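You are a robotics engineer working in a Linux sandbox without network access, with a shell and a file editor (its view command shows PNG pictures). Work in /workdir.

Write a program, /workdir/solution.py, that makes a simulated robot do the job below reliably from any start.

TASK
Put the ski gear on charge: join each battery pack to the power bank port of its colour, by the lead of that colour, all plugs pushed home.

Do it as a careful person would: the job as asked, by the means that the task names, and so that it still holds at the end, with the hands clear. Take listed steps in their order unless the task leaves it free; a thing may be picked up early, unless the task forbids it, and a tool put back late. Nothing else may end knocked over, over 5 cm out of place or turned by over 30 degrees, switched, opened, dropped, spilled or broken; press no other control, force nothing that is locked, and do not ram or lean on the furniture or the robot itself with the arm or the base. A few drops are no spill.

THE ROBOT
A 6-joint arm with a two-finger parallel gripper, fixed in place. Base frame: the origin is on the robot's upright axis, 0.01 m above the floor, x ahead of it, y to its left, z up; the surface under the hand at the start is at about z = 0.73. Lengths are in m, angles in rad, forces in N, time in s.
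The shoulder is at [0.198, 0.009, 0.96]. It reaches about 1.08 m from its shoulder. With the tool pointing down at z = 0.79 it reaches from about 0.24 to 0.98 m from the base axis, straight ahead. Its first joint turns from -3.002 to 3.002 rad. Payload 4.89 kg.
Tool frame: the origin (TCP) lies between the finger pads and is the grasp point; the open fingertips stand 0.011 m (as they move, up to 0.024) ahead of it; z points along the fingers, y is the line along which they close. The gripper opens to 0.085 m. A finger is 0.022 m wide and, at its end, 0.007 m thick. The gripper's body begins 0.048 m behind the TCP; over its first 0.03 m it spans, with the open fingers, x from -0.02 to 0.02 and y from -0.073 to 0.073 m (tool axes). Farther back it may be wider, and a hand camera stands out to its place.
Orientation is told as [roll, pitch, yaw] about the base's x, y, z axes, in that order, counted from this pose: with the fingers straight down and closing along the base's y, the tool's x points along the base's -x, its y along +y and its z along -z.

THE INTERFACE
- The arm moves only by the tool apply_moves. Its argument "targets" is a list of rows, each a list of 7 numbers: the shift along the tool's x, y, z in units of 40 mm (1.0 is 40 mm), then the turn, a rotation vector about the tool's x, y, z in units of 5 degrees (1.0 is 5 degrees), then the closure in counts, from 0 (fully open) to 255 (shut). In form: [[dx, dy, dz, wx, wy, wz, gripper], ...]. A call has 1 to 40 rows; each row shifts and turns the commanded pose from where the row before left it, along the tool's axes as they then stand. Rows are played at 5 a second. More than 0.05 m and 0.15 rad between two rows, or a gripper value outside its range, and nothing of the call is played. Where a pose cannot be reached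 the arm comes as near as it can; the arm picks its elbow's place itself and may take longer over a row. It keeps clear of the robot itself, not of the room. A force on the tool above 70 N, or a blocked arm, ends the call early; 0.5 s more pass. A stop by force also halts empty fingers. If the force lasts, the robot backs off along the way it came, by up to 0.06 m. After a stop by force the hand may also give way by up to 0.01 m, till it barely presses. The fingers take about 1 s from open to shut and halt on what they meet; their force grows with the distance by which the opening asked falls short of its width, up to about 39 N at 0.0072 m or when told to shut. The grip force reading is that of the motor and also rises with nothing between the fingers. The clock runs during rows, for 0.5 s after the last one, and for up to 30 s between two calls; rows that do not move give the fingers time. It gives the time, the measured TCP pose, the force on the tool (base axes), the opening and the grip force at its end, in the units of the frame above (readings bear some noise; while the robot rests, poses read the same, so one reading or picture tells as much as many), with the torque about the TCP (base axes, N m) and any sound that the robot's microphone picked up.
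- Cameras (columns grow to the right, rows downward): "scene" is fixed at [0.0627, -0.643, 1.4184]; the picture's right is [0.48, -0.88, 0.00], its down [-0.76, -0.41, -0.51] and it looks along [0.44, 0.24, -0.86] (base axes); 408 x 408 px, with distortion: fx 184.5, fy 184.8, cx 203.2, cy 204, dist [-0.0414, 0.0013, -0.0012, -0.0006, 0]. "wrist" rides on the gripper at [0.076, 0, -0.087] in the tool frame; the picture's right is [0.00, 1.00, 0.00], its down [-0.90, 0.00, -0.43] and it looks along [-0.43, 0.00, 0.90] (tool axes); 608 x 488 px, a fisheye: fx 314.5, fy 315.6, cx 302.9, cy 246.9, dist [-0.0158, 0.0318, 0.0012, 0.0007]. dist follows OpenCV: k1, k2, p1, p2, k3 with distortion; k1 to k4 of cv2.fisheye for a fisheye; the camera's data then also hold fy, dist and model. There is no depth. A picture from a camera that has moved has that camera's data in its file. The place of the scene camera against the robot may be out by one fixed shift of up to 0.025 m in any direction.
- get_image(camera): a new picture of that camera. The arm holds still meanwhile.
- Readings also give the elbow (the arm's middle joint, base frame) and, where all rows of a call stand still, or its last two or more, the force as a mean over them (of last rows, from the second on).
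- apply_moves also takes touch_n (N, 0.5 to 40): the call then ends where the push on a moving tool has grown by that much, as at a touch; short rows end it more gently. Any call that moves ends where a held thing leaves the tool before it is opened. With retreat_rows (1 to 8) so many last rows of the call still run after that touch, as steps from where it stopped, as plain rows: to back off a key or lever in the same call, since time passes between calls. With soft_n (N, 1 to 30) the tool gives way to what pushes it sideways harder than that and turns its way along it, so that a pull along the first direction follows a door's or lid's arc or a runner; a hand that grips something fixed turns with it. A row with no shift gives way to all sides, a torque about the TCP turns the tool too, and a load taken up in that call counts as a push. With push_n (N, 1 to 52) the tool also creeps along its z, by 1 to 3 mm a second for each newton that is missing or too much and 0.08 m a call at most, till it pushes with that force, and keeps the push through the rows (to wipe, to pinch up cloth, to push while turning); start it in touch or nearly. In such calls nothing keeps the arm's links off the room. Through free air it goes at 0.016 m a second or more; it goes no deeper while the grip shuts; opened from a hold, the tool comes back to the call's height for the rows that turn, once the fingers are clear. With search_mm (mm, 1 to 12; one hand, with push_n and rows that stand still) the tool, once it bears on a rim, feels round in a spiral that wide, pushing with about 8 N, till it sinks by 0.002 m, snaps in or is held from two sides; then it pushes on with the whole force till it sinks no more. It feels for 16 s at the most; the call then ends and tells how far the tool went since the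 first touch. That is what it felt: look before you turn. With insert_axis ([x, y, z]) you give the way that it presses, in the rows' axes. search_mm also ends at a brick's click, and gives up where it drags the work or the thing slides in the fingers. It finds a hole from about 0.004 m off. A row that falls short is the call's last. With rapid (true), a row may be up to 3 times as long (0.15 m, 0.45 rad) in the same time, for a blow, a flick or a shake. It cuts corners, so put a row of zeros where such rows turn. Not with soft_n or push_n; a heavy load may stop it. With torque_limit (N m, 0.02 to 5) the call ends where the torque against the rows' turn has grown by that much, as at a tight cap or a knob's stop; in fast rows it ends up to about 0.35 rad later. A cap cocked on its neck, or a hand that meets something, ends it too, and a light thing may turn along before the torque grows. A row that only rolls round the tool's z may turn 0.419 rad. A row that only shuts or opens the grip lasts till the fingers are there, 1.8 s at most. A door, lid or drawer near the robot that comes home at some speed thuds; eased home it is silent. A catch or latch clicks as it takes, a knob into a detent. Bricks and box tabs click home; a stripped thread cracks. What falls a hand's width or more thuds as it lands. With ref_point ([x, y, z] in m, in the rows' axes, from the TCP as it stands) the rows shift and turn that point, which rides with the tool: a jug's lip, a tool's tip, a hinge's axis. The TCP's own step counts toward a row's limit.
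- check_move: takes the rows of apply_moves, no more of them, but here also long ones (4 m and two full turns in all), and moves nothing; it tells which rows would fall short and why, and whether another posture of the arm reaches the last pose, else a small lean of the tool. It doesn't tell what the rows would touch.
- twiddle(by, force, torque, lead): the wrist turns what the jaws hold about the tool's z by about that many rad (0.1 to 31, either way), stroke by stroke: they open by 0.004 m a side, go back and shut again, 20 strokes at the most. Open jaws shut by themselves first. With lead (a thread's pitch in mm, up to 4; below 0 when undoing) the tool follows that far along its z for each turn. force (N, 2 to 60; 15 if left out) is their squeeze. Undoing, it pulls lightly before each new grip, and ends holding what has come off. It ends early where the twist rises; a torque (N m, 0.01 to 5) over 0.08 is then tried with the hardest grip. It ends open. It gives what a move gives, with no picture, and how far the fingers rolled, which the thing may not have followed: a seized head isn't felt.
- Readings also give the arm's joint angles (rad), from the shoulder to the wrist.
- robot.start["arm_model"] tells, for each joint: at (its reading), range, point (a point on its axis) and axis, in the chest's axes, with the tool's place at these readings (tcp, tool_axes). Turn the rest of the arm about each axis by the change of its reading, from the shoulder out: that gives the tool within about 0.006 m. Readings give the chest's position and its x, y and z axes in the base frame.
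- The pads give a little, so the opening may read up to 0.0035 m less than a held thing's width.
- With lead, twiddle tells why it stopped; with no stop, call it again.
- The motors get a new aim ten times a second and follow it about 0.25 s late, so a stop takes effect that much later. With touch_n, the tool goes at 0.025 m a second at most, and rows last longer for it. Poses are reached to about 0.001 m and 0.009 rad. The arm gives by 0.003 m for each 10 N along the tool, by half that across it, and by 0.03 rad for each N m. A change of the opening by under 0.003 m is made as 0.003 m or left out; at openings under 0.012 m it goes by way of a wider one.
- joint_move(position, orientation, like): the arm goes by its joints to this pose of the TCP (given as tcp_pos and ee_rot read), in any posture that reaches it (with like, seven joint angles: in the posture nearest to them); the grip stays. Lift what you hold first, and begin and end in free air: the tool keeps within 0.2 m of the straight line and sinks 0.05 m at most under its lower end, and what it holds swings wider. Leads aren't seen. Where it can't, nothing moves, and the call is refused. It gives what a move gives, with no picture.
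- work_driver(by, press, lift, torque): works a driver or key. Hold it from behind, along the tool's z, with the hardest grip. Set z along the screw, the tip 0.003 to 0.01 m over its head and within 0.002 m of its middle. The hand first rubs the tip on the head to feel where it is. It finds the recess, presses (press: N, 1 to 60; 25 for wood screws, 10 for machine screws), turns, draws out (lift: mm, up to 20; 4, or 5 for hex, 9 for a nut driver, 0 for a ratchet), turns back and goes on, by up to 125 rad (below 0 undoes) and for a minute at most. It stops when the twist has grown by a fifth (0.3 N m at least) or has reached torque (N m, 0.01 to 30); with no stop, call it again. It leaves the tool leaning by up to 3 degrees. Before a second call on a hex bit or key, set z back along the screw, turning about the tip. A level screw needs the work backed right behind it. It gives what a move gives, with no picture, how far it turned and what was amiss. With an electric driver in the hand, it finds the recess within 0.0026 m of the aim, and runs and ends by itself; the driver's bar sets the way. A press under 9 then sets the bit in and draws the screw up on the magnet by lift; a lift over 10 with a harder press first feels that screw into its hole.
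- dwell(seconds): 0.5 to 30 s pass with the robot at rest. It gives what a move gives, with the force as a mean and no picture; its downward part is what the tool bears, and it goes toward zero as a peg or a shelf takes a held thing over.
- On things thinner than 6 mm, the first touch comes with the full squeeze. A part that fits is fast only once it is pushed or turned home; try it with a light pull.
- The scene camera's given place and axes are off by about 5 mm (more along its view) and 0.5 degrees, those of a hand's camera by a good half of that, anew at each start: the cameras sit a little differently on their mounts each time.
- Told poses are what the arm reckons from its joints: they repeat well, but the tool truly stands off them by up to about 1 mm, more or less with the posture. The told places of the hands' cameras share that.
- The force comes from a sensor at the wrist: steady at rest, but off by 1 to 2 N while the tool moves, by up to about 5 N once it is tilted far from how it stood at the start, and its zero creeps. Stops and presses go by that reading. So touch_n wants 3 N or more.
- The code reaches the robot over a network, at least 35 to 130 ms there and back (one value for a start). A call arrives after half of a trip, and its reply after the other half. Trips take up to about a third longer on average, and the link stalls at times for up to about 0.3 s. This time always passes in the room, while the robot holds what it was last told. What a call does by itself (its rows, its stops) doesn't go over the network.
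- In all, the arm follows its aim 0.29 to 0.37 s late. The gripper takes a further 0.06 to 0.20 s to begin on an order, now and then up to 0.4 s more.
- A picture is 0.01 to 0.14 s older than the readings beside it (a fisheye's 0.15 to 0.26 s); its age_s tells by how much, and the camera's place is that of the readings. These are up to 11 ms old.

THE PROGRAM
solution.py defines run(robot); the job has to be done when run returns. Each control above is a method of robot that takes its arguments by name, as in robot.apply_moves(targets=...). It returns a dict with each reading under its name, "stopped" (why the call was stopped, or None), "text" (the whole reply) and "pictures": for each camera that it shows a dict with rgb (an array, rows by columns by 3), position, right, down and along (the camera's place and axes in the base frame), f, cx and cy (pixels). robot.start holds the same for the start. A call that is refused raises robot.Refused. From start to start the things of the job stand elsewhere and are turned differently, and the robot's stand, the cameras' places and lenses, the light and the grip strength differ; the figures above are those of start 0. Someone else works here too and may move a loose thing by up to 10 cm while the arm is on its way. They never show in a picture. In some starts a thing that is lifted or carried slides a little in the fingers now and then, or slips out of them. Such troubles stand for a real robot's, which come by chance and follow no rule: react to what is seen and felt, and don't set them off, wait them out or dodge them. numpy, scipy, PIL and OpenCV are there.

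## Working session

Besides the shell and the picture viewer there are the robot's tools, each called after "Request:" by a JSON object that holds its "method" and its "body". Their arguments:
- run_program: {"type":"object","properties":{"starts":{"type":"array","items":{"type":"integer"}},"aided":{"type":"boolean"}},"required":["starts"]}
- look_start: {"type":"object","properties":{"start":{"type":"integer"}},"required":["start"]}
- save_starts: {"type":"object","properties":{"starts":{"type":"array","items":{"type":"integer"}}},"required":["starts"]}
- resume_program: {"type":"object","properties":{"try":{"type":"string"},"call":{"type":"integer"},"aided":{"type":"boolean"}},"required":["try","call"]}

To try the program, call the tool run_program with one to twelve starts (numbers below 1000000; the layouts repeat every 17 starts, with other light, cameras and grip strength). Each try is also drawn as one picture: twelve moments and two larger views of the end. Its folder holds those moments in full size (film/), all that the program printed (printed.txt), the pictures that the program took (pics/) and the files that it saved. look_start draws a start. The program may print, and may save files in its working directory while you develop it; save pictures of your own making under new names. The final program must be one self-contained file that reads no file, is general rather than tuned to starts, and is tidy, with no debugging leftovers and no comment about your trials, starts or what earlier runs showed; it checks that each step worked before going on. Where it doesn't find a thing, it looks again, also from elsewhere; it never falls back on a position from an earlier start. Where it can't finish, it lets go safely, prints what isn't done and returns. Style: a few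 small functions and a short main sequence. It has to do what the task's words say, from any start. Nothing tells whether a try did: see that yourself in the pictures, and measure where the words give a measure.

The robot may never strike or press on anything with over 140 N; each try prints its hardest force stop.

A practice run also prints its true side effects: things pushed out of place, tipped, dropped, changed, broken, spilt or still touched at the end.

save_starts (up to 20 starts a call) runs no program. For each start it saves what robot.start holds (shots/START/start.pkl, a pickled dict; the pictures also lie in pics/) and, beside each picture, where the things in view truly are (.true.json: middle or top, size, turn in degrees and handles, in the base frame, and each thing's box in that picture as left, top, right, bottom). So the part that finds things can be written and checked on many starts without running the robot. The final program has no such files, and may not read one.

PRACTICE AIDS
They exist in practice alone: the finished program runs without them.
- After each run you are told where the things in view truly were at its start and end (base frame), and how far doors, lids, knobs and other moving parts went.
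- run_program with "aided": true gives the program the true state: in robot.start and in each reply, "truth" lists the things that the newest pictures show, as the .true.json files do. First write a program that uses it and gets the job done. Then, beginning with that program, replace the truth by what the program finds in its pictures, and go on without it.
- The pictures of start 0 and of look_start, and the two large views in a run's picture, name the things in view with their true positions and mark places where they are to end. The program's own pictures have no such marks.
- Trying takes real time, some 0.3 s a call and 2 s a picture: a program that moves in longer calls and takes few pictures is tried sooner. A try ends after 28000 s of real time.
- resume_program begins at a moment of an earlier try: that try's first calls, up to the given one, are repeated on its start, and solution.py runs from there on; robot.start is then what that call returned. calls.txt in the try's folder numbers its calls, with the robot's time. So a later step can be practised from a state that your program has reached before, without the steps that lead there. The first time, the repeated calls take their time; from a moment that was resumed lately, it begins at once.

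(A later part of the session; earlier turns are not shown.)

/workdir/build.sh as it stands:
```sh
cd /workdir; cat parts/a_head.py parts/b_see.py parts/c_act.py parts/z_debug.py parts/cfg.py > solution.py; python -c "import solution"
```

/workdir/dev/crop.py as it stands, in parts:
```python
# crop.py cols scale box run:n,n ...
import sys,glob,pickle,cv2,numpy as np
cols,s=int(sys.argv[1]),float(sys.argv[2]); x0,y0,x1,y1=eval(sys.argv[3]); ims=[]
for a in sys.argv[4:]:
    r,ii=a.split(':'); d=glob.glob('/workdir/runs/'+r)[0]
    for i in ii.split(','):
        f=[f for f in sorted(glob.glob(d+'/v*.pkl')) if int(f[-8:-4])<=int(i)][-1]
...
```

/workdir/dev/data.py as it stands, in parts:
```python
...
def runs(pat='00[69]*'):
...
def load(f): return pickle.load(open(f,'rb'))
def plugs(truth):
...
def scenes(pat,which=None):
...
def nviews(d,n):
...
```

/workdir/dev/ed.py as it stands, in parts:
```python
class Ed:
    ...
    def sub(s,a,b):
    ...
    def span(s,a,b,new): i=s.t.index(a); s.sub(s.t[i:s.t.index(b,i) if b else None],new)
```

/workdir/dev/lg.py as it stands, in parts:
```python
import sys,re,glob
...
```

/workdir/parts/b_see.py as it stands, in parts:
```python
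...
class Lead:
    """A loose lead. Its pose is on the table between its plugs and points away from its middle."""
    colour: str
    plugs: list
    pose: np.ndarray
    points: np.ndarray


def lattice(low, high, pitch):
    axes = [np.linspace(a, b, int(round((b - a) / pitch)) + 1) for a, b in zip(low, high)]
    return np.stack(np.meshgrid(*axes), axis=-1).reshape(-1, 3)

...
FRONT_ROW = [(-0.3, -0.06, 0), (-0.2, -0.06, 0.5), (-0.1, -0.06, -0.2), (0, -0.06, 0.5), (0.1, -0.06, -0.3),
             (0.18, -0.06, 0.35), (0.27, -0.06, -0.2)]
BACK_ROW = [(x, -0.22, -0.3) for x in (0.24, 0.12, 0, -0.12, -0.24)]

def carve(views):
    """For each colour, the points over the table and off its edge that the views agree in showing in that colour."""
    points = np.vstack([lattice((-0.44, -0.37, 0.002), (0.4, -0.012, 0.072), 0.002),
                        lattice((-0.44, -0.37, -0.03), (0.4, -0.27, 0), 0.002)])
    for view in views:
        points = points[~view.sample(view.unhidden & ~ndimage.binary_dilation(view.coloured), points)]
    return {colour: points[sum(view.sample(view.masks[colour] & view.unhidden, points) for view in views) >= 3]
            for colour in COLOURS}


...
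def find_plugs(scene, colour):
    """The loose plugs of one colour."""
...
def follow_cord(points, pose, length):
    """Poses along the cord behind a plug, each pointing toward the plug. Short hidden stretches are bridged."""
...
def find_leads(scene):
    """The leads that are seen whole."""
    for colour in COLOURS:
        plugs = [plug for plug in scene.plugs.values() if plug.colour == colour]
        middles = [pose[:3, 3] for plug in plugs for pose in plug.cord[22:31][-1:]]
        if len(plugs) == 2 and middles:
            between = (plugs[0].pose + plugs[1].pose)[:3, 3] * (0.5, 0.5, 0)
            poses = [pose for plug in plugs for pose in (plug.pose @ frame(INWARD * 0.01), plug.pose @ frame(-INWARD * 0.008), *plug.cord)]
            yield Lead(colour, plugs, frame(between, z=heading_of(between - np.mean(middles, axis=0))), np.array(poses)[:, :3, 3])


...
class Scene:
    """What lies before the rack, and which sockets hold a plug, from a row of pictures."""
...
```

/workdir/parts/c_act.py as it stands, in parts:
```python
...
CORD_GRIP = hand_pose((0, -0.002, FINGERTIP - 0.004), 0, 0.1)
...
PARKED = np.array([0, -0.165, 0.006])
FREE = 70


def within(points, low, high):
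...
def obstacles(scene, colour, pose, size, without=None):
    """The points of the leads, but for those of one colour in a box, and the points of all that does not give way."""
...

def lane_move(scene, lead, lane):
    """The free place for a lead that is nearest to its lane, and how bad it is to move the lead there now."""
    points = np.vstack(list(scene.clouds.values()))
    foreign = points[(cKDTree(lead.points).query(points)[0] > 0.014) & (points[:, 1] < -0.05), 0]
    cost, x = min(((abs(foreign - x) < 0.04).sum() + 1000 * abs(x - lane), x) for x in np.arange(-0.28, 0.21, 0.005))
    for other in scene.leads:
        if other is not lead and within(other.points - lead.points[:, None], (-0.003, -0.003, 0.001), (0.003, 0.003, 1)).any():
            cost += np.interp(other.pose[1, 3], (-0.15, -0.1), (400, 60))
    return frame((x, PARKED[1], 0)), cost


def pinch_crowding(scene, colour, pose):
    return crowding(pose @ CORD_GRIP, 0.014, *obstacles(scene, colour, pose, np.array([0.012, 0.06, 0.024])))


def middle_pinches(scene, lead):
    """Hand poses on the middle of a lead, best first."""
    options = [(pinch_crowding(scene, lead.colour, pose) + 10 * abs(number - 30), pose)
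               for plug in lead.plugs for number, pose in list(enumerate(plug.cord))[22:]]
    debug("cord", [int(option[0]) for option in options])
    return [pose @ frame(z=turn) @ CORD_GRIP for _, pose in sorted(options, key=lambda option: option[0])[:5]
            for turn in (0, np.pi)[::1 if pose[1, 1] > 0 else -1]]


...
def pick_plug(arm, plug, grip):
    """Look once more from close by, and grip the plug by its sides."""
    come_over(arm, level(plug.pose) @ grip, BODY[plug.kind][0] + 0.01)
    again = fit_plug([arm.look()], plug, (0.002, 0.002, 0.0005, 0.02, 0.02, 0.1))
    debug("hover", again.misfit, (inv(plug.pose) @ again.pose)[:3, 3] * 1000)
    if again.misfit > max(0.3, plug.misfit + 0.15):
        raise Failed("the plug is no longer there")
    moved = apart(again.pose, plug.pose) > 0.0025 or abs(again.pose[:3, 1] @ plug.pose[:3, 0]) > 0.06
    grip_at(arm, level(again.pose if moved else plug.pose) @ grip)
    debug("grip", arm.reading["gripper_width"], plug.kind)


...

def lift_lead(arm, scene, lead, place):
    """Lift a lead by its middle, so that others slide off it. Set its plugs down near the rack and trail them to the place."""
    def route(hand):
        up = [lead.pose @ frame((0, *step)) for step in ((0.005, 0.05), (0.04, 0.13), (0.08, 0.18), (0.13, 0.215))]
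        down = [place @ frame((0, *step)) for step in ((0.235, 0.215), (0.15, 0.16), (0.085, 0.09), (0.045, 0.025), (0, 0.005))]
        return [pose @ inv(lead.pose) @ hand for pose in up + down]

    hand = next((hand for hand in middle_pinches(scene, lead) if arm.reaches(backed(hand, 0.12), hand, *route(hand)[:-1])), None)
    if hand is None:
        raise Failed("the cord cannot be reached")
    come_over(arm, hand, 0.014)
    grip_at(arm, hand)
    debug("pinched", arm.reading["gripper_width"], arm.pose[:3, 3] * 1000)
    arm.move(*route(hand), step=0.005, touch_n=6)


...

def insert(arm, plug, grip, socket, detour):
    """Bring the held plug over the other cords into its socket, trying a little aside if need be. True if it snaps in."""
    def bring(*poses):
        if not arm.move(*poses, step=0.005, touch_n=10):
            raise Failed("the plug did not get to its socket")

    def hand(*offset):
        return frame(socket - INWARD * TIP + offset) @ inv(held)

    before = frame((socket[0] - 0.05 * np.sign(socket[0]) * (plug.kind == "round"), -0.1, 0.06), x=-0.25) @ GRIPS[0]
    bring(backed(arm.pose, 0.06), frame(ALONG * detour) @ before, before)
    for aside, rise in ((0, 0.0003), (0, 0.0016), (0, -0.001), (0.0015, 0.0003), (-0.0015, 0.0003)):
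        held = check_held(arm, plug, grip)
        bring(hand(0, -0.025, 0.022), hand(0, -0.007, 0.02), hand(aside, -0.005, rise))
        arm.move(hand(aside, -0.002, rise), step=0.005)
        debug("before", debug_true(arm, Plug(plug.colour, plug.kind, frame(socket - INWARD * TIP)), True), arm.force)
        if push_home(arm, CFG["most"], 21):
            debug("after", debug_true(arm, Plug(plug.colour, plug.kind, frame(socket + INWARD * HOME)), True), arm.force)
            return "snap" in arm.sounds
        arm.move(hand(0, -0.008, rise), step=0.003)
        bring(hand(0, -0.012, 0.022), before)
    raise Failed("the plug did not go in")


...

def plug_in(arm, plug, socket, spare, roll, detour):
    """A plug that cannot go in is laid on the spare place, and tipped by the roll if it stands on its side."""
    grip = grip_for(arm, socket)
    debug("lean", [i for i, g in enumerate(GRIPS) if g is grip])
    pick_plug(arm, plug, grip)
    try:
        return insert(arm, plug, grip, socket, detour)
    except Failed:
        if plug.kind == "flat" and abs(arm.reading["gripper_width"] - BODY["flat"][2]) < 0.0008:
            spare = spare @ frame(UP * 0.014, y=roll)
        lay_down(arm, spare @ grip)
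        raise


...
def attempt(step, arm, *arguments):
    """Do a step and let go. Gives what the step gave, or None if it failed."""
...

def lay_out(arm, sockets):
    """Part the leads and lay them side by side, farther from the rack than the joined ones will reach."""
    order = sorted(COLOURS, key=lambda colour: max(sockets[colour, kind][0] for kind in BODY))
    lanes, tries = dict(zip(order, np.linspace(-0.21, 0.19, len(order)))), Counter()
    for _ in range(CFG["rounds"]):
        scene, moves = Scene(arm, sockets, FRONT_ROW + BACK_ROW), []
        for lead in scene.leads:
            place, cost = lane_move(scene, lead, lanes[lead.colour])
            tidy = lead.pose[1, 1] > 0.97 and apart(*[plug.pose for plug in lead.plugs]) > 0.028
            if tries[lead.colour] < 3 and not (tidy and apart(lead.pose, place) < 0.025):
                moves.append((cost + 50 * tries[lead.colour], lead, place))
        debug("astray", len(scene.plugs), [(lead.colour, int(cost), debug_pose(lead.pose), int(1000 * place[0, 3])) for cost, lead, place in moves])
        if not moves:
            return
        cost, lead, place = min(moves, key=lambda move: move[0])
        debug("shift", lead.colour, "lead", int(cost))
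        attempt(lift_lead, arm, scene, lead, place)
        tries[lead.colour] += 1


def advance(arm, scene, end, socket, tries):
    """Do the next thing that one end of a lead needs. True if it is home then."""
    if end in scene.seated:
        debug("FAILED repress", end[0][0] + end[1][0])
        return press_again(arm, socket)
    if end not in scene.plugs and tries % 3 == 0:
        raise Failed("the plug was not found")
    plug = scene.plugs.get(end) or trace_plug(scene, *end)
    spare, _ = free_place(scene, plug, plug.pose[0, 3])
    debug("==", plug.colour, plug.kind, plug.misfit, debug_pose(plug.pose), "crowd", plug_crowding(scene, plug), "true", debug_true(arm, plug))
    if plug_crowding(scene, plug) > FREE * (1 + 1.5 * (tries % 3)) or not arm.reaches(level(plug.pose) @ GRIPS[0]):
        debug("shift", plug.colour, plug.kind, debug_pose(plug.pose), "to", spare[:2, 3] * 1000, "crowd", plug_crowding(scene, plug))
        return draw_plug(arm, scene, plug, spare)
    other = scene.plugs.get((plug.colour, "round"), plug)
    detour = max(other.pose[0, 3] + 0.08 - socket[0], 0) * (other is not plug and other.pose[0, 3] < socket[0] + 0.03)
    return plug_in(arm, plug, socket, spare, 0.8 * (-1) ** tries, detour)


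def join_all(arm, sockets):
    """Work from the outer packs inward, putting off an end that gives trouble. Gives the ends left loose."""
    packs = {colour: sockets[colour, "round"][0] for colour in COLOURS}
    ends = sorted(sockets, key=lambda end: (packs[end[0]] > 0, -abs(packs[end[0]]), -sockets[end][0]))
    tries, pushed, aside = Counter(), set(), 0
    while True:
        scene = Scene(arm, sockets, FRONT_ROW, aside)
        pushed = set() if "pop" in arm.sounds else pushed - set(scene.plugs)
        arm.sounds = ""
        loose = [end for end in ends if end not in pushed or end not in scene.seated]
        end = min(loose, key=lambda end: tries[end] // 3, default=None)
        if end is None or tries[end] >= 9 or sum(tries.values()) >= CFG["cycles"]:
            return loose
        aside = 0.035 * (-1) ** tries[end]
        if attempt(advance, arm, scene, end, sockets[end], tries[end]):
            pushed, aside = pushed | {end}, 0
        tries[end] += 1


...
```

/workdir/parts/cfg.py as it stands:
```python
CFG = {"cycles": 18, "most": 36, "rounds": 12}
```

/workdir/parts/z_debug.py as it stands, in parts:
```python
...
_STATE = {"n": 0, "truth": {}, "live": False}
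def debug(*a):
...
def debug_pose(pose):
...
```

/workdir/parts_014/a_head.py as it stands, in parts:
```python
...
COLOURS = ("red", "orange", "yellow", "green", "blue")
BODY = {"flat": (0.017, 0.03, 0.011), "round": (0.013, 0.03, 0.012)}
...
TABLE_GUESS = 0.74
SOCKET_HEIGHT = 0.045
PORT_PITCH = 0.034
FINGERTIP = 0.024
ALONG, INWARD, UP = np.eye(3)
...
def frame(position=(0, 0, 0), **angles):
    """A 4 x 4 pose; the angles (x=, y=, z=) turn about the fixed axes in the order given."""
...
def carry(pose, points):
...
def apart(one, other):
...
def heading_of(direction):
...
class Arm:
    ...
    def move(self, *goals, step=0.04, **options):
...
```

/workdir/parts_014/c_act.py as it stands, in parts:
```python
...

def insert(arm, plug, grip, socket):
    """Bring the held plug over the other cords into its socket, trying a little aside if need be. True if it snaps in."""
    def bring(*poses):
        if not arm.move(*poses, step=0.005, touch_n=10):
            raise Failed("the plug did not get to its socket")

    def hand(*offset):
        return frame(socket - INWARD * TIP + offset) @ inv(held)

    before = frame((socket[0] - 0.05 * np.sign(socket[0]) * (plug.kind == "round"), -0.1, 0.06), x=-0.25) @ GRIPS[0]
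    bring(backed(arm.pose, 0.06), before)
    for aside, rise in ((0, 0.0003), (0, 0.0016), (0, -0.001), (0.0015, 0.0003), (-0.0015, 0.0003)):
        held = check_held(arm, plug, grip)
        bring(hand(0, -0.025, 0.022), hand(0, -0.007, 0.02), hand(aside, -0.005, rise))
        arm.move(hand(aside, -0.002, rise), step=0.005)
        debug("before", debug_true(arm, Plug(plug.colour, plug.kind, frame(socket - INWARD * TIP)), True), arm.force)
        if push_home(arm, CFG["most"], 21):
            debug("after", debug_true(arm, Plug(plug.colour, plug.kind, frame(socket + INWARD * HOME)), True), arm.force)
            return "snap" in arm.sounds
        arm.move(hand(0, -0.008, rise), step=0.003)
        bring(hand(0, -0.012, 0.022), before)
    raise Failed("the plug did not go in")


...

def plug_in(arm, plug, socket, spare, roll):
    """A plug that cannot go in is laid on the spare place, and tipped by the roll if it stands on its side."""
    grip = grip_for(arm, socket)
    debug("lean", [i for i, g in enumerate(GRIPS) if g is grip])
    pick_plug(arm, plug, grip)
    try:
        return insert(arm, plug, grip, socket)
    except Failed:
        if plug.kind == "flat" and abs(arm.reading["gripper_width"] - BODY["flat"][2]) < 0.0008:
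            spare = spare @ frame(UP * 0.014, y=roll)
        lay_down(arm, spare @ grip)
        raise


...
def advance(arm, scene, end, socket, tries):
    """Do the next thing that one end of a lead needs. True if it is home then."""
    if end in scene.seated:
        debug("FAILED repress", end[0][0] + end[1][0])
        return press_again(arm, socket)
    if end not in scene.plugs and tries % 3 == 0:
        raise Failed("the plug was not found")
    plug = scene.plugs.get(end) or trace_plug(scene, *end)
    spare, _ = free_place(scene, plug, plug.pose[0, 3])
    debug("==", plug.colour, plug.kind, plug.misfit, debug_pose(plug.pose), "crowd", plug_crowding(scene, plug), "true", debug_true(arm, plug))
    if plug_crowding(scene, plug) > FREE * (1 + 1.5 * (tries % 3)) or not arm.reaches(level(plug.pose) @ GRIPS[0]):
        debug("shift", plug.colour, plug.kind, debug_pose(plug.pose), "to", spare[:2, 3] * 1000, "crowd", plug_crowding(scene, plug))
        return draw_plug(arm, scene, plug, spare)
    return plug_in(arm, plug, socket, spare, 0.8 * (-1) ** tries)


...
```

View /workdir/dev/a.png

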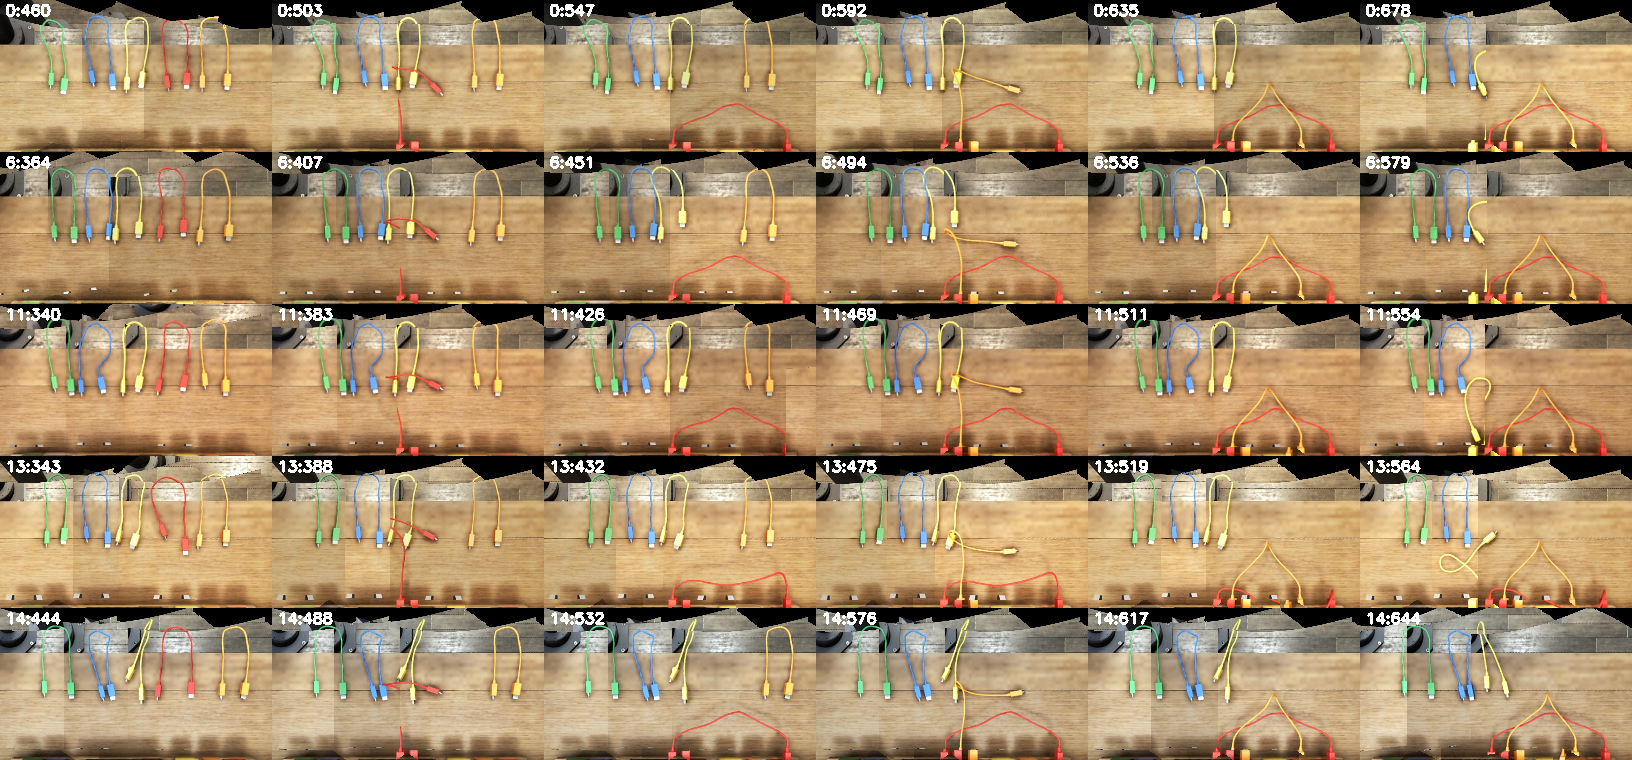

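```bash
cd /workdir/dev && cat data.py && cat > lf.py <<'E'
# lf.py runs : outcome of each lift (truth)
from data import *
import re
num=lambda s:[float(x) for x in re.findall(r'-?\d+\.?\d*(?:e-?\d+)?',s)]
for d,rack,sockets,mount,fs in runs(sys.argv[1]):
    L=open(d+'/log.txt').read().split('\n'); scenes=[int(re.match(r'\[(\d+)',l)[1]) for l in L if '] scene' in l]
    def truth(n):
        T={}
        for f in [f for f in fs if int(f[-8:-4])<=n][-nviews(d,n):]:
            for t in load(f)['truth'] or []: T[t['name']]=t
        return T
    out=[]
    for i,l in enumerate(L):
        m=re.match(r'\[(\d+)\] shift (\w+) lead',l)
        if not m: continue
        n=int(m[1]); c=m[2]; nx=[s for s in scenes if s>n]
        if not nx: continue
        seg=[x for x in L[i:] if x and int(re.match(r'\[(\d+)',x)[1])<nx[0]]
        p=[num(x)[1:] for x in seg if '] pinched' in x]
        if not p: out.append(c[0]+':--'); continue
        A,B=truth(n),truth(nx[0]); g=lambda T,k:S.carry(np.linalg.inv(rack),T[f'{c} {k} plug']['centre'])*1000
        try: a,b=g(A,'round')-g(A,'flat'),g(B,'round')-g(B,'flat')
        except KeyError: out.append(c[0]+':gone'); continue
        P=np.array(p[0][1:4]); off=np.linalg.norm(P-g(A,'round'))-np.linalg.norm(P-g(A,'flat'))
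        out.append(f"{c[0]}:{np.linalg.norm(a):.0f},{off:+.0f}>{b[0]:.0f},{b[1]:+.0f}"+('Z' if g(B,'flat')[2]>7.3 else '')+('S' if any('stopped' in x for x in seg) else ''))
    print(d.split('start')[-1],(S.carry(np.linalg.inv(rack),np.zeros(3))[:2]*1000).round(),' '.join(out))
E
python3 lf.py '017*'
```

```text
import sys; sys.path.insert(0,'/workdir')
import glob,pickle,cv2,numpy as np, itertools
import solution as S
def runs(pat='00[69]*'):
    for d in sorted(glob.glob('/workdir/runs/'+pat)):
        try: rack,sockets,mount=pickle.load(open(d+'/rack.pkl','rb'))[:3]
        except Exception: continue
        yield d,rack,sockets,mount,sorted(glob.glob(d+'/v*.pkl'))
def load(f): return pickle.load(open(f,'rb'))
def plugs(truth):
    return {tuple(t['name'].split()[:2]):(S.frame(t['centre'],z=np.radians(t['yaw']))@S.frame((0,-0.001,0))) for t in truth or [] if t['name'].endswith('plug')}
PAL={'blue':(255,80,0),'green':(0,200,0),'yellow':(0,255,255),'orange':(0,140,255),'red':(0,0,220)}
def overlay(v,plug,half=40,k=3):
    c=v.pixels(plug.pose[:3,3]).round().astype(int)
    g=np.stack(np.meshgrid((np.arange(2*half*k)+.5)/k-.5-half+c[0],(np.arange(2*half*k)+.5)/k-.5-half+c[1]),-1).astype(np.float32)
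    im=cv2.remap(v.rgb[...,::-1].astype(np.uint8),g,None,cv2.INTER_CUBIC)
    m=cv2.remap((v.masks[plug.colour]*150+v.unhidden*40+v.coloured*40).astype(np.uint8),g,None,cv2.INTER_NEAREST); m=np.dstack([m]*3)
    d=S.beyond_plug(v,plug.kind,plug.pose,g.reshape(-1,2)).reshape(g.shape[:2])
    im[abs(d)<.17]=(0,0,0); m[abs(d)<.2]=(0,0,255)
    return np.vstack([im,m])
import re
def tool(r,rack):
    rd=r['reading']; return np.linalg.inv(rack)@S.frame(rd['tcp_pos'],x=rd['ee_rot'][0],y=rd['ee_rot'][1],z=rd['ee_rot'][2])@S.frame(y=np.pi)
def true_pose(t,rack): return np.linalg.inv(rack)@S.frame(t['centre'],x=np.radians(t['tilt']-90),z=np.radians(t['yaw']))@S.frame((0,-0.001,0))
def tagged(pat,tag):
    """pictures whose call number carries the tag in the log; with nearest true plug"""
    for d,rack,sockets,mount,fs in runs(pat):
        for l in open(d+'/log.txt'):
            m=re.match(r'\[(\d+)\] '+tag+' ',l)
            if not m: continue
            r=load(f'{d}/v{int(m[1]):04d}.pkl'); T=tool(r,rack); c=S.carry(T,(0,0,.075 if tag=='hover' else .02))
            ts=[t for t in r['truth'] or [] if t['name'].endswith('plug') and 'tilt' in t and 'yaw' in t]
            if not ts: continue
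            t=min(ts,key=lambda t:np.linalg.norm(true_pose(t,rack)[:3,3]-c))
            yield d.split('/')[-1]+':'+m[1],S.View(r['pic'],rack,mount),T,S.Plug(*t['name'].split()[:2],true_pose(t,rack))
class Sc: pass
def scenes(pat,which=None):
    for d,rack,sockets,mount,fs in runs(pat):
        ss=sorted(glob.glob(d+'/s[0-9]*.pkl'))
        for i,s in enumerate(ss):
            n=int(s[-8:-4])
            if which is not None and i not in which and i-len(ss) not in which and n not in which: continue
            rs=[load(f) for f in [f for f in fs if int(f[-8:-4])<=n][-nviews(d,n):]]
            sc=Sc(); sc.views=[S.View(r['pic'],rack,mount) for r in rs]; sc.seated=load(s); sc.clouds=S.carve(sc.views); sc.sockets=sockets
            sc.truth={tuple(t['name'].split()[:2]):true_pose(t,rack) for r in rs for t in r['truth'] or [] if t['name'].endswith('plug') and 'tilt' in t and 'yaw' in t}
            sc.name=d.split('/')[-1]+':'+str(n)
            yield sc

def nviews(d,n):
    g=glob.glob(f'{d}/n{n:04d}_*'); return int(g[0].split('_')[-1]) if g else 7
0 [ 516. -596.] g:46,-14>48,-16 b:47,+4>49,-6 o:45,-1>73,+9 o:73,+7>75,+6 r:47,+6>62,+3 o:76,+5>63,+5 r:76,+11>72,+18 y:72,+1>39,+14 g:50,-12>24,-18 g:30,-17>32,-13
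11 [ 405. -767.] g:46,+2>44,-7 b:45,+9>50,+8 o:46,+3>52,-16 r:-- y:46,-0>41,+10 r:47,+1>62,+11 o:-- o:--
13 [ 498. -671.] b:47,+2>53,-11 o:46,-1>34,+2 g:46,-2>42,+9 r:46,+1>36,-38 y:32,-8>41,-9 r:53,-41>55,-35 o:34,+1>50,+7 o:50,+9>67,+11
14 [ 395. -741.] b:45,-1>27,+7 g:46,+1>68,-4 o:46,-1>77,+10 r:46,+1>55,-8 y:23,+4>16,-9Z y:19,-8>25,-26Z o:78,+4>59,+7 r:66,+6>82,+7 b:28,+12>46,+4Z b:46,+5>24,+5 o:54,-0>57,+1
16 [ 404. -637.] y:45,+0>48,+12 g:45,+3>64,-6 b:47,-1>49,+13 r:-- r:47,+3>41,+18 o:38,-1>13,+11Z r:45,+18>62,+18 o:17,+10>-14,+23Z o:27,+21>-19,+36Z
3 [ 367. -757.] r:47,-2>34,+8 o:46,-0>56,+14 y:51,+10>43,+12 g:47,+0>47,-10 g:48,-8>60,-11 o:58,+7>53,+8 r:35,+5>23,+10 y:44,+12>46,+19 b:34,-7>39,-20 r:25,+10>46,+13 o:54,+10>66,+8
5 [ 404. -582.] y:46,+5>41,+14 o:46,-2>30,-6 r:46,+1>72,-10 o:30,-4>61,-5 b:46,-7>42,-12 g:62,+10>37,+14 g:39,+9>20,+11 g:23,+11>51,+12
6 [ 403. -661.] y:46,+0>57,+15 o:46,-1>55,+12 r:-- r:46,+2>77,+13 b:51,+13>51,+5 g:68,+7>49,-2 o:56,+10>75,+13 o:76,+10>72,+13
```

```bash
cd /workdir/dev && python3 lg.py '017*t16' 460 600 '==|hover|FAILED|held|grip'; python3 lg.py '017*t14' 610 730 '==|hover|FAILED|held|grip'; python3 crop.py 4 0.65 0,0,608,488 '017*t16:492,532,552,557' '017*t14:623,629,650,690'; cp a.png b.png;  python3 top.py 4 0.58 '017*t16:464,486,588,875' '017*t14:149,184,219,727'; python3 -c "
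import cv2,numpy as np
a,b=cv2.imread('a.png'),cv2.imread('b.png'); cv2.imwrite('a.png',np.vstack([cv2.resize(b,(a.shape[1],b.shape[0])),a]))"
```

```text
[464] == orange flat 0.3611 [-234.3 -185.8 10 ][1 20 -25] crowd 105 true [0.1 0.3 -0.4][-10 -17 27]
[486] == orange flat 0.287 [-207.1 -169.2 8.2][-2 5 -16] crowd 80 true [2.2 1.5 1.6][2 -4 -6]
[490] hover 0.4909 [0.45 2.36 0.14]
[490] FAILED the plug is no longer there
[506] == orange flat 0.3133 [-207 -168.5 9.2][5 2 -14] crowd 97 true [2.4 0.8 0.4][-5 -3 -9]
[510] hover 0.4996 [0.26 1.47 -0.06]
[510] FAILED the plug is no longer there
[526] == orange round 0.2103 [-220.4 -134.5 8.3][-2 -3 9] crowd 0 true [-1.2 1.3 0.4][-7 2 -90]
[530] hover 0.3982 [0.01 0.32 -0.38]
[530] FAILED the plug is no longer there
[546] == orange round 0.2136 [-220.5 -134.5 8 ][1 -3 9] crowd 0 true [-1.1 1.3 0.7][-7 -1 -89]
[550] hover 0.3502 [0.39 0.9 -0.58]
[553] grip 0.012 round
[555] held 0.07143 [-0.6 0 -0.5][0 0 0] true [-0.2 1 1.5][-15 15 -87]
[588] FAILED the plug was not found
[617] == yellow flat 0.2148 [-20 -158.1 9.4][3 8 -3] crowd 0 true [-0.6 0.4 -1.6][-2 8 145]
[621] hover 0.3364 [0.04 3.46 -0.84]
[624] grip 0.0112 flat
[628] FAILED the plug is not in the fingers
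[644] == yellow flat 0.1863 [-33.2 -171.1 9.6][2 -1 13] crowd 0 true [0 0.2 -1.7][0 2 90]
[648] hover 0.3582 [-0.15 3.25 -0.74]
[648] FAILED the plug is no longer there
[664] == yellow flat 0.1623 [-33.4 -171.2 9.9][1 -17 14] crowd 0 true [-0.3 0.2 -2 ][16 1 89]
[668] hover 0.3499 [-0.38 3.54 -0.68]
[668] FAILED the plug is no longer there
[684] == yellow round 0.052 [12.7 -185.4 7.1][0 -0 1] crowd 0 true [-1.7 1.8 -1.2][0 -0 -161]
[688] hover 0.0555 [-0.21 0.38 -0.17]
[691] grip 0.0121 round
[694] held 0.0725 [-0.1 0 -0 ][0 -0 0] true [-0.3 0.2 -0.4][-14 -14 87]
[727] == green round 0.05672 [221.1 -173.1 7 ][-0 -2 2] crowd 0 true [-1.2 -0.7 -1.1][0 2 0]
```

View /workdir/dev/a.png

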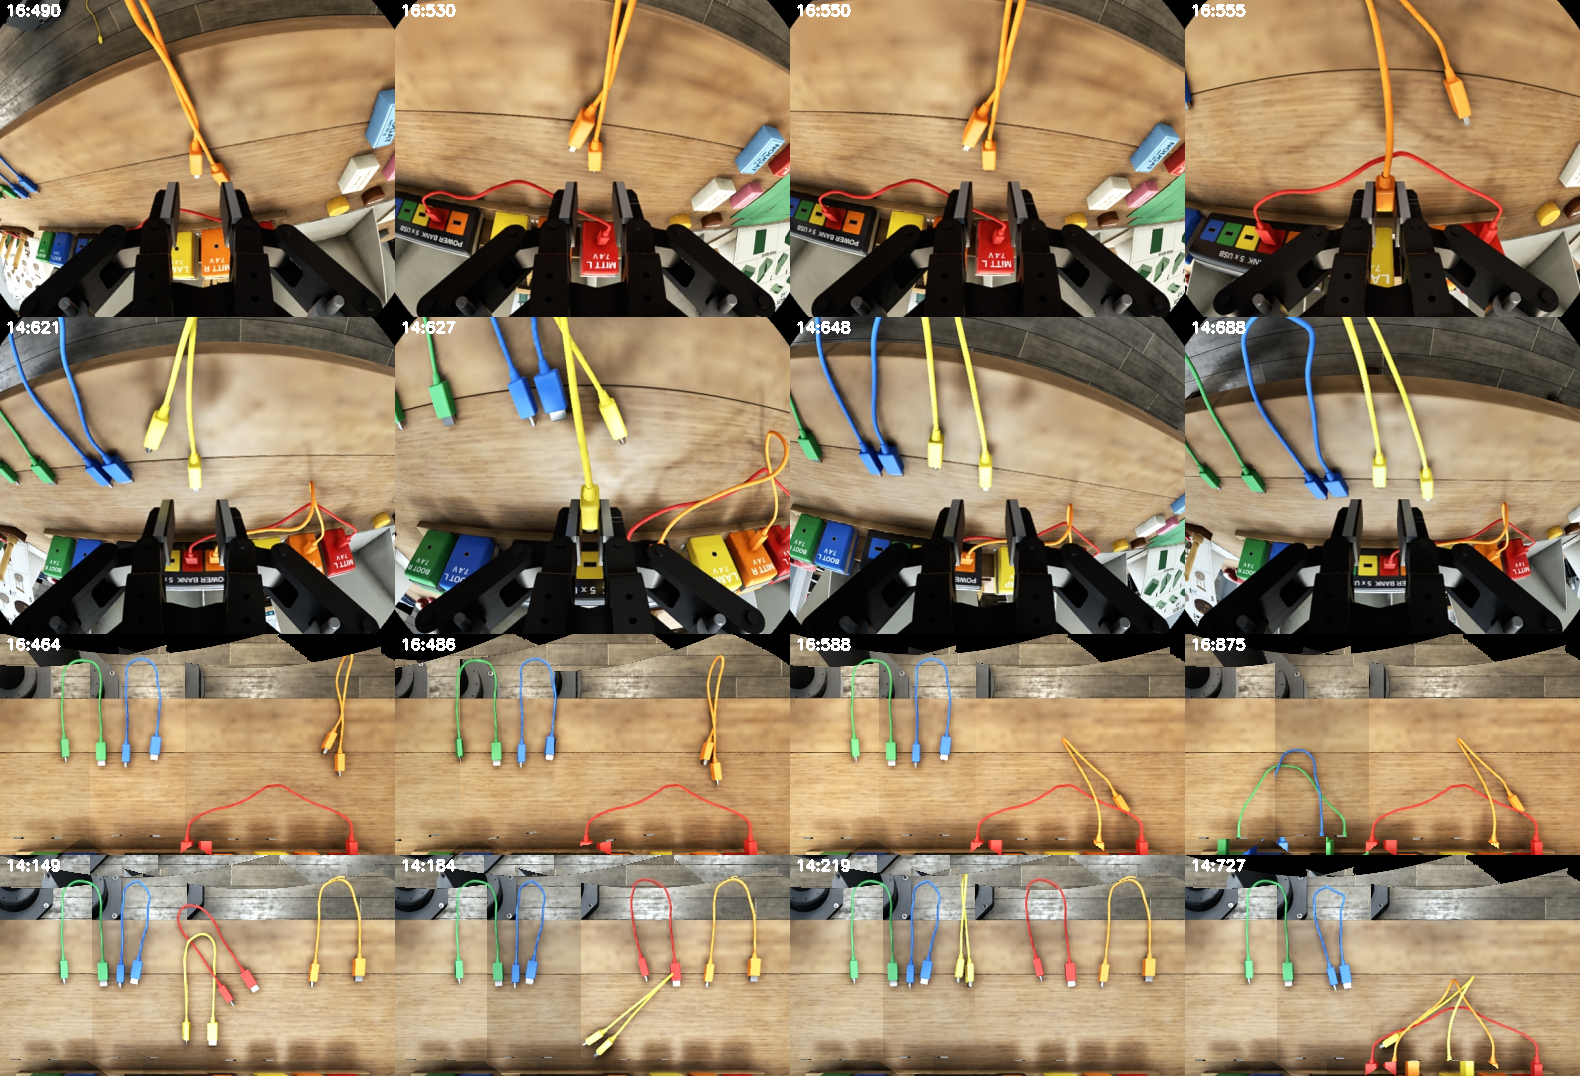

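```bash
cd /workdir/dev && for r in 6:117:124 6:148:154 11:153:160 11:184:190 16:154:160 16:185:191; do IFS=: read s a b <<< "$r"; echo "== $r"; sed -n "/^\[$a\] shift/,/^\[$b\]/p" ../runs/017_start$s/log.txt | grep -E 'cord|apply_moves 3 |pinched' | head -3 | cut -c1-170; done; sed -n '/^\[256\] astray/,/^\[260\]/p' ../runs/017_start11/log.txt | cut -c1-260; sed -n '/^\[678\] ==/,/^\[681\]/p' ../runs/017_start0/log.txt | cut -c1-260
```

```text
== 6:117:124
[117] cord [80, 70, 60, 50, 43, 32, 32, 28, 21, 48, 49, 80, 70, 60, 50, 40, 33, 29, 27, 32, 40, 79]
[122] |apply_moves 3  t 238 [0.423, -0.425, 0.7519] F [-0.5, -0.1, -0.3] w 0 25.6
[123] |apply_moves 3  t 239.5 [0.423, -0.425, 0.7519] F [-0.5, 0.2, -0.1] w 0.0128 0.1
== 6:148:154
[148] cord [80, 70, 60, 50, 40, 31, 30, 32, 25, 43, 68, 80, 70, 60, 50, 40, 35, 30, 29, 35, 43, 80]
[153] |apply_moves 3  t 289.1 [0.42, -0.4214, 0.7519] F [-0.8, -0.4, 0.3] w 0.0016 31.4
[153] pinched 0.0016 [ -67.48 -296.62   21.39]
== 11:153:160
[153] cord [80, 70, 60, 50, 42, 43, 36, 36, 27, 51, 91, 80, 70, 60, 50, 40, 32, 28, 43, 56, 84, 100]
[158] |apply_moves 3  t 340.1 [0.3683, -0.5654, 0.7642] F [0.3, 0.1, -0.8] w 0 30.5
[159] |apply_moves 3  t 341.9 [0.3683, -0.5655, 0.7642] F [0.3, 0.1, -0.8] w 0.0129 0
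== 11:184:190
[184] cord [80, 70, 60, 50, 41, 30, 20, 10, 1, 12, 24, 80, 70, 60, 50, 41, 31, 25, 16, 12, 24, 32]
== 16:154:160
[154] cord [209, 130, 65, 50, 40, 30, 25, 28, 35, 50, 75, 80, 70, 60, 50, 40, 37, 31, 25, 21, 54, 61]
[159] |apply_moves 3  t 324.1 [0.539, -0.3011, 0.7507] F [-0.1, -0.8, 1.2] w 0 24.5
[160] |apply_moves 3  t 325.8 [0.539, -0.3011, 0.7507] F [-0.1, -1.0, 1.1] w 0.0129 0.1
== 16:185:191
[185] cord [80, 70, 60, 50, 40, 36, 33, 25, 23, 43, 71, 128, 77, 60, 50, 40, 30, 26, 30, 29, 47, 66]
[190] |apply_moves 3  t 376 [0.5349, -0.2969, 0.7499] F [-0.4, -0.6, 0.7] w 0.0017 29.7
[190] pinched 0.0017 [-109.79 -306.01   19.48]
[256] astray 10 [('orange', 110, '[-205.3 -174.1 0. ][ 0. 0. -4.]', -270)]
[256] shift orange lead 110
[256] cord [80, 70, 64, 54, 54, 54, 60, 75, 89, 142, 199, 80, 73, 97, 120, 138, 164, 165, 128, 98, 80, 87]
[257] |check would fall short: row 10, 11 (row 10: joint 3 at its end (1 is at the shoulder); short by 0.043 m and 0.017 rad; another posture of the arm 
[258] |check would fall short: row 20, 21, 22, 23, 24, 25, 26, 27, 28, 29, 30, 31, 32, 33 (row 20: joint 6 at its end (1 is at the shoulder); short by 0.
[259] |check would fall short: row 10, 11 (row 10: joint 3 at its end (1 is at the shoulder); short by 0.036 m and 0.017 rad; another posture of the arm 
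[260] |check would fall short: row 20, 21, 22, 23, 24, 25, 26, 27, 28, 29, 30, 31, 32 (row 20: joint 6 at its end (1 is at the shoulder); short by 0.005 
[678] == yellow round 0.1722 [ 25. -147.  7.3][ 1. 0. -150.] crowd 1589 true [ 0.8 -0.1 0.3][ 0. 1. 112.]
[678] shift yellow round [ 25. -147.  7.3][ 1. 0. -150.] to [   4.97 -165.  ] crowd 1589
[678] cord []
[678] FAILED the cord cannot be reached
[679] |apply_moves 3  t 1432 [0.9052, -0.2879, 0.9331] F [-0.3, -0.8, -0.5] w 0.0256 0
[680] |apply_moves 5  t 1434 [0.8657, -0.2972, 0.935] F [-0.1, -0.9, -0.9] w 0.0187 0.1
[681] |picture wrist
```

```bash
cd /workdir/dev && python3 -c "
from data import *
B={}
for d,rack,sockets,mount,fs in runs('0*'):
    B[int(d.split('start')[-1])%17]=(S.carry(np.linalg.inv(rack),np.zeros(3))*1000).round()
for k in sorted(B): b=B[k][:2]; print(k,B[k],[int(np.linalg.norm(b-p)) for p in ((-270,-100),(-210,-100),(-270,-333),(215,-333),(237,-290))])
"; grep -h 'check' ../runs/01[4-7]*/log.txt | sed 's/.*row [0-9]*: //' | cut -c1-40 | sort | uniq -c; python3 -c "
import pickle,glob
s=pickle.load(open(glob.glob('/workdir/shots/*/start.pkl')[0],'rb'));print(s['arm_model'])" | cut -c1-1500
```

```text
0 [ 516. -596. -729.] [929, 879, 828, 399, 414]
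1 [ 519. -635. -747.] [953, 904, 844, 428, 445]
2 [ 448. -760. -747.] [975, 931, 835, 486, 515]
3 [ 367. -757. -730.] [915, 874, 765, 450, 484]
4 [ 416. -614. -740.] [857, 809, 741, 345, 370]
5 [ 404. -582. -737.] [828, 780, 718, 312, 336]
6 [ 403. -661. -731.] [876, 830, 748, 378, 406]
7 [ 436. -640. -741.] [888, 841, 769, 378, 402]
9 [ 461. -718. -793.] [957, 912, 826, 456, 483]
10 [ 437. -660. -733.] [901, 855, 778, 395, 420]
11 [ 405. -767. -743.] [948, 907, 802, 473, 505]
12 [ 477. -770. -746.] [1003, 959, 865, 509, 536]
13 [ 498. -671. -736.] [957, 909, 839, 440, 461]
14 [ 395. -741. -745.] [923, 881, 780, 445, 477]
15 [ 457. -587. -741.] [875, 825, 770, 350, 369]
16 [ 404. -637. -730.] [861, 815, 739, 357, 385]
     22 joint 3 at its end (1 is at the shoulder
      1 joint 6 at 
     10 joint 6 at its end (1 is at the shoulder
      4 the arm would meet the robot's body; sho
{'at': [-0.68557, 0.1967, 0.0, 1.48528, 1.68267, 1.57184, -0.68504], 'range': [[-2.96706, 2.96706], [-1.65806, 1.95477], [0.0, 0.0], [0.03491, 2.86234], [-1.15192, 4.76475], [-2.96706, 2.96706], [-3.05433, 3.05433]], 'point': [[0.06, 0.0, 0.0], [0.1474, 0.1068, 0.0], [0.1474, 0.1068, 0.0], [0.1287, -0.0471, 0.4168], [0.4302, -0.2938, 0.3733], [0.5107, -0.1955, 0.3733], [0.588, -0.259, 0.2734]], 'axis': [[0.0, 0.0, 1.0], [0.6331, 0.774, 0.0], [0.0, 0.0, 0.0], [0.6331, 0.774, 0.0], [-0.6331, -0.774, 0.0], [-0.774, 0.6331, -0.0007], [-0.0001, -0.0013, -1.0]], 'slides': [False, False, False, False, False, False, False], 'tcp': [0.588, -0.2591, 0.1314], 'tool_axes': [[-1.0, 0.0005, 0.0001], [0.0005, 1.0, -0.0013], [-0.0001, -0.0013, -1.0]]}
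```

```bash
cd /workdir && cp -r parts parts_017 && cd dev && cat > e.py <<'E'
from ed import Ed
c=Ed('parts/c_act.py')
c.sub('FREE = 70\n','LANES = np.linspace(-0.255, 0.21, len(COLOURS) + 1)\nFREE = 70\n')
c.span('def lane_move','def pinch_crowding','''def lane_move(scene, lead, lane):
    """A place for a lead in a lane, and how bad it is to move the lead there now."""
    others, _ = obstacles(scene, lead.colour, lead.pose @ frame(-INWARD * 0.085), np.array([0.11, 0.26, 0.2]))
    others = others[others[:, 1] < -0.07, 0]
    cost, x = min(((abs(others - x) < 0.04).sum() + 1000 * abs(x - lane), x) for x in lane + np.linspace(-0.015, 0.015, 7))
    for other in scene.leads:
        if other is not lead and within(other.points - lead.points[:, None], (-0.003, -0.003, 0.001), (0.003, 0.003, 1)).any():
            cost += np.interp(other.pose[1, 3], (-0.15, -0.1), (400, 130))
    return frame((x, PARKED[1], 0)), cost


''')
c.sub('''    return [pose @ frame(z=turn) @ CORD_GRIP for _, pose in sorted(options, key=lambda option: option[0])[:5]
''','''    return [pose @ frame(-UP * 0.005 * (pose[1, 3] < EDGE - 0.02), z=turn) @ CORD_GRIP
            for _, pose in sorted(options, key=lambda option: option[0])[:5]
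''')
c.span('def lift_lead','    hand = next(','''def lift_lead(arm, scene, lead, place, roll):
    """Lift a lead by its middle, so that others slide off it, roll it as told and trail it down onto the place."""
    def route(hand):
        held = inv(lead.pose) @ hand
        up = [(lead.pose, step, 0) for step in ((0.005, 0.05), (0.035, 0.13), (0.07, 0.175), (0.11, 0.205))]
        down = [(place, step, roll) for step in ((0.18, 0.205), (0.135, 0.155), (0.075, 0.09), (0.04, 0.03), (0, 0.005))]
        return [pose @ frame(held[:3, 3] + (0, ahead, height + 0.015 * abs(turn)), y=turn, x=2 * height) @ frame(-held[:3, 3]) @ held
                for pose, (ahead, height), turn in up + down]

''')
c.sub('def insert(arm, plug, grip, socket, detour):','def insert(arm, plug, grip, socket):')
c.sub('frame(ALONG * detour) @ before, before)','before)')
c.sub('spare, roll, detour):','spare, roll):')
c.sub('return insert(arm, plug, grip, socket, detour)','return insert(arm, plug, grip, socket)')
c.span('    other = scene.plugs.get((plug.colour, "round"), plug)','\n\ndef join_all','    return plug_in(arm, plug, socket, spare, 0.8 * (-1) ** tries)\n')
c.sub('again.misfit > max(0.3, plug.misfit + 0.15)','again.misfit > plug.misfit + 0.3')
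c.span('def lay_out','def advance','''def lay_out(arm, sockets, ends):
    """Part the leads and lay them flat and side by side, the last to be joined at the left. One lane is spare."""
    lanes, tries = {colour: lane for (colour, _), lane in zip(ends[::-2], LANES)}, Counter()
    for _ in range(CFG["rounds"]):
        scene, moves = Scene(arm, sockets, FRONT_ROW + BACK_ROW), []
        for lead in scene.leads:
            own, spare = [apart(lead.pose, frame(PARKED + ALONG * lane)) < 0.032 for lane in (lanes[lead.colour], LANES[-1])]
            tidy = lead.pose[1, 1] > 0.96 and apart(*[plug.pose for plug in lead.plugs]) > 0.028 and not lead.upper
            if tries[lead.colour] < 4 and not (own and tidy):
                for lane in LANES:
                    place, cost = lane_move(scene, lead, lane)
                    detour = (lane != lanes[lead.colour]) * (100 + 50 * (lane != LANES[-1]) + 200 * (own or spare))
                    moves.append((cost + detour + 30 * tries[lead.colour], lead, place))
        debug("astray", len(scene.plugs), [(lead.colour, debug_pose(lead.pose), lead.upper) for lead in scene.leads])
        if not moves:
            return
        cost, lead, place = min(moves, key=lambda move: move[0])
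        roll = 0 if not lead.upper else 1.1 if (lead.colour, lead.upper) in ends[::2] else -1.1
        debug("shift", lead.colour, "lead", int(1000 * place[0, 3]), roll, int(cost))
        attempt(lift_lead, arm, scene, lead, place, roll)
        tries[lead.colour] += 1


''')
c.span('def join_all','    tries, pushed','''def join_all(arm, sockets, ends):
    """Plug the ends in, putting off any that gives trouble. Gives those left loose."""
''')
c.sub('''    lay_out(arm, sockets)
    loose = join_all(arm, sockets)
''','''    ends = sorted(sockets, key=lambda end: (-max(sockets[end[0], kind][0] for kind in BODY), -sockets[end][0]))
    lay_out(arm, sockets, ends)
    loose = join_all(arm, sockets, ends)
''')
b=Ed('parts/b_see.py')
b.sub('''and points away from its middle."""
    colour: str
    plugs: list
    pose: np.ndarray
    points: np.ndarray
''','''and points away from its middle.

    Where its loop stands on edge, upper is the kind of the plug on the upper half.
    """
    colour: str
    plugs: list
    pose: np.ndarray
    points: np.ndarray
    upper: str
''')
b.sub('(0.24, 0.12, 0, -0.12, -0.24)','(0.22, 0.1, -0.02, -0.14, -0.22, -0.3)')
b.sub('(0.4, -0.27, 0)','(0.4, EDGE, 0)')
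b.sub('''            yield Lead(colour, plugs, frame(between, z=heading_of(between - np.mean(middles, axis=0))), np.array(poses)[:, :3, 3])
''','''            rise = np.median([(one - other)[2, 3] for one, other in zip(plugs[0].cord[14:26], plugs[1].cord[14:26])] or 0)
            debug("rise", colour, rise * 1000)
            yield Lead(colour, plugs, frame(between, z=heading_of(between - np.mean(middles, axis=0))), np.array(poses)[:, :3, 3],
                       plugs[int(rise < 0)].kind if abs(rise) > 0.014 else "")
''')
a=Ed('parts/a_head.py')
a.sub('SOCKET_HEIGHT = 0.045\n','EDGE = -0.27\nSOCKET_HEIGHT = 0.045\n')
E
python3 e.py && sh ../build.sh && cat > full.py <<'E'
from data import *
S._STATE['quiet']=True
def full(pat,which):
    for sc in scenes(pat,which):
        sc.plugs={(c,p.kind):p for c in S.COLOURS for p in S.find_plugs(sc,c)}
        for p in sc.plugs.values(): p.cord=S.follow_cord(sc.clouds[p.colour],p.pose,0.17)
        sc.leads=list(S.find_leads(sc)); yield sc
E
cat > t.py <<'E'
from full import *
for pat,w,col in (('017*t16',[221,256,327,362],'orange'),('017*t14',[184,219,254,359],'yellow'),('017*t14',[359],'blue')):
  for sc in full(pat,w):
    print(sc.name,[(l.colour,l.upper) for l in sc.leads if l.upper],'cloud z',np.percentile(sc.clouds[col][:,2],[1,99]))
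    for k in S.BODY:
        p=sc.plugs.get((col,k))
        if p: print('  ',k,round(p.misfit,2),[int(q[2,3]*1000) for q in p.cord[::2]])
E
python3 t.py
```

```text
017_start16:221 [('orange', 'flat')] cloud z [0.   0.07]
   flat 0.23 [7, 9, 11, 13, 15, 18, 22, 27, 30, 32, 37, 42, 46, 48, 46, 39, 28]
   round 0.07 [6, 7, 6, 6, 6, 5, 4, 4, 4, 3, 3, 4, 5, 9, 18, 28, 38]
017_start16:256 [('orange', 'flat')] cloud z [-0.01  0.07]
   flat 0.36 [7, 7, 8, 9, 11, 13, 14, 15, 16, 19, 21, 23, 27, 28]
   round 0.11 [6, 6, 6, 7, 7, 6, 4, 3, 1, -2, -6, -8, -10, -10, -6, 1, 10]
017_start16:327 [] cloud z [-0.01  0.07]
   flat 0.34 [5, 6, 8, 10, 10, 9, 8, 8, 9, 11, 13, 18, 22]
   round 0.09 [8, 8, 8, 8, 9, 9, 9, 9, 8, 8, 9, 10, 13, 18, 21]
017_start16:362 [] cloud z [-0.01  0.07]
   flat 0.33 [8, 8, 8, 7, 6, 5, 5, 8, 12, 15, 18, 21, 23]
   round 0.16 [6, 7, 8, 11, 13, 14, 13, 10, 7, 4, 3, 9, 14, 17, 20, 22]
017_start14:184 [('yellow', 'round')] cloud z [-0.    0.07]
   flat 0.25 [9, 8, 7, 6, 5, 5, 4, 3, 3, 3, 3, 3, 3, 4]
   round 0.07 [6, 6, 7, 9, 12, 16, 19, 23, 28, 32, 37, 40, 42, 43, 40, 33, 24]
017_start14:219 [('yellow', 'flat')] cloud z [-0.01  0.07]
   flat 0.28 [6, 7, 7, 8, 9, 11, 13, 15, 18, 21, 25, 28, 29, 25, 16, 6, -3]
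   round 0.11 [8, 9, 8, 8, 8, 6, 4, 3, 2, -1, -5, -10, -14, -16, -15, -8, 2]
017_start14:254 [('yellow', 'round')] cloud z [-0.01  0.07]
   flat 0.21 [8, 8, 9, 8, 8, 7, 6, 4, 4, 3, 0, -6, -10, -13, -12, -7, 2]
   round 0.12 [6, 7, 8, 8, 10, 12, 15, 18, 22, 26, 31, 35, 35]
017_start14:359 [] cloud z [-0.02  0.07]
   flat 0.19 [8, 8, 9, 9, 8, 8, 7, 5, 5, 4, 5, 10, 13, 14, 15, 16, 13]
   round 0.13 [7, 7, 7, 8, 7, 6, 9, 12, 13, 15, 16, 15, 9, -1, -11, -17, -24]
017_start14:359 [] cloud z [-0.02  0.07]
   flat 0.06 [14, 16, 17, 16, 12, 8, 4, 3, 2, 0, -4, -7, -11, -16, -19, -19, -19]
   round 0.05 [6, 5, 4, 4, 4, 4, 3, 3, 2, 0, -3, -6, -9, -12, -16, -20]
```

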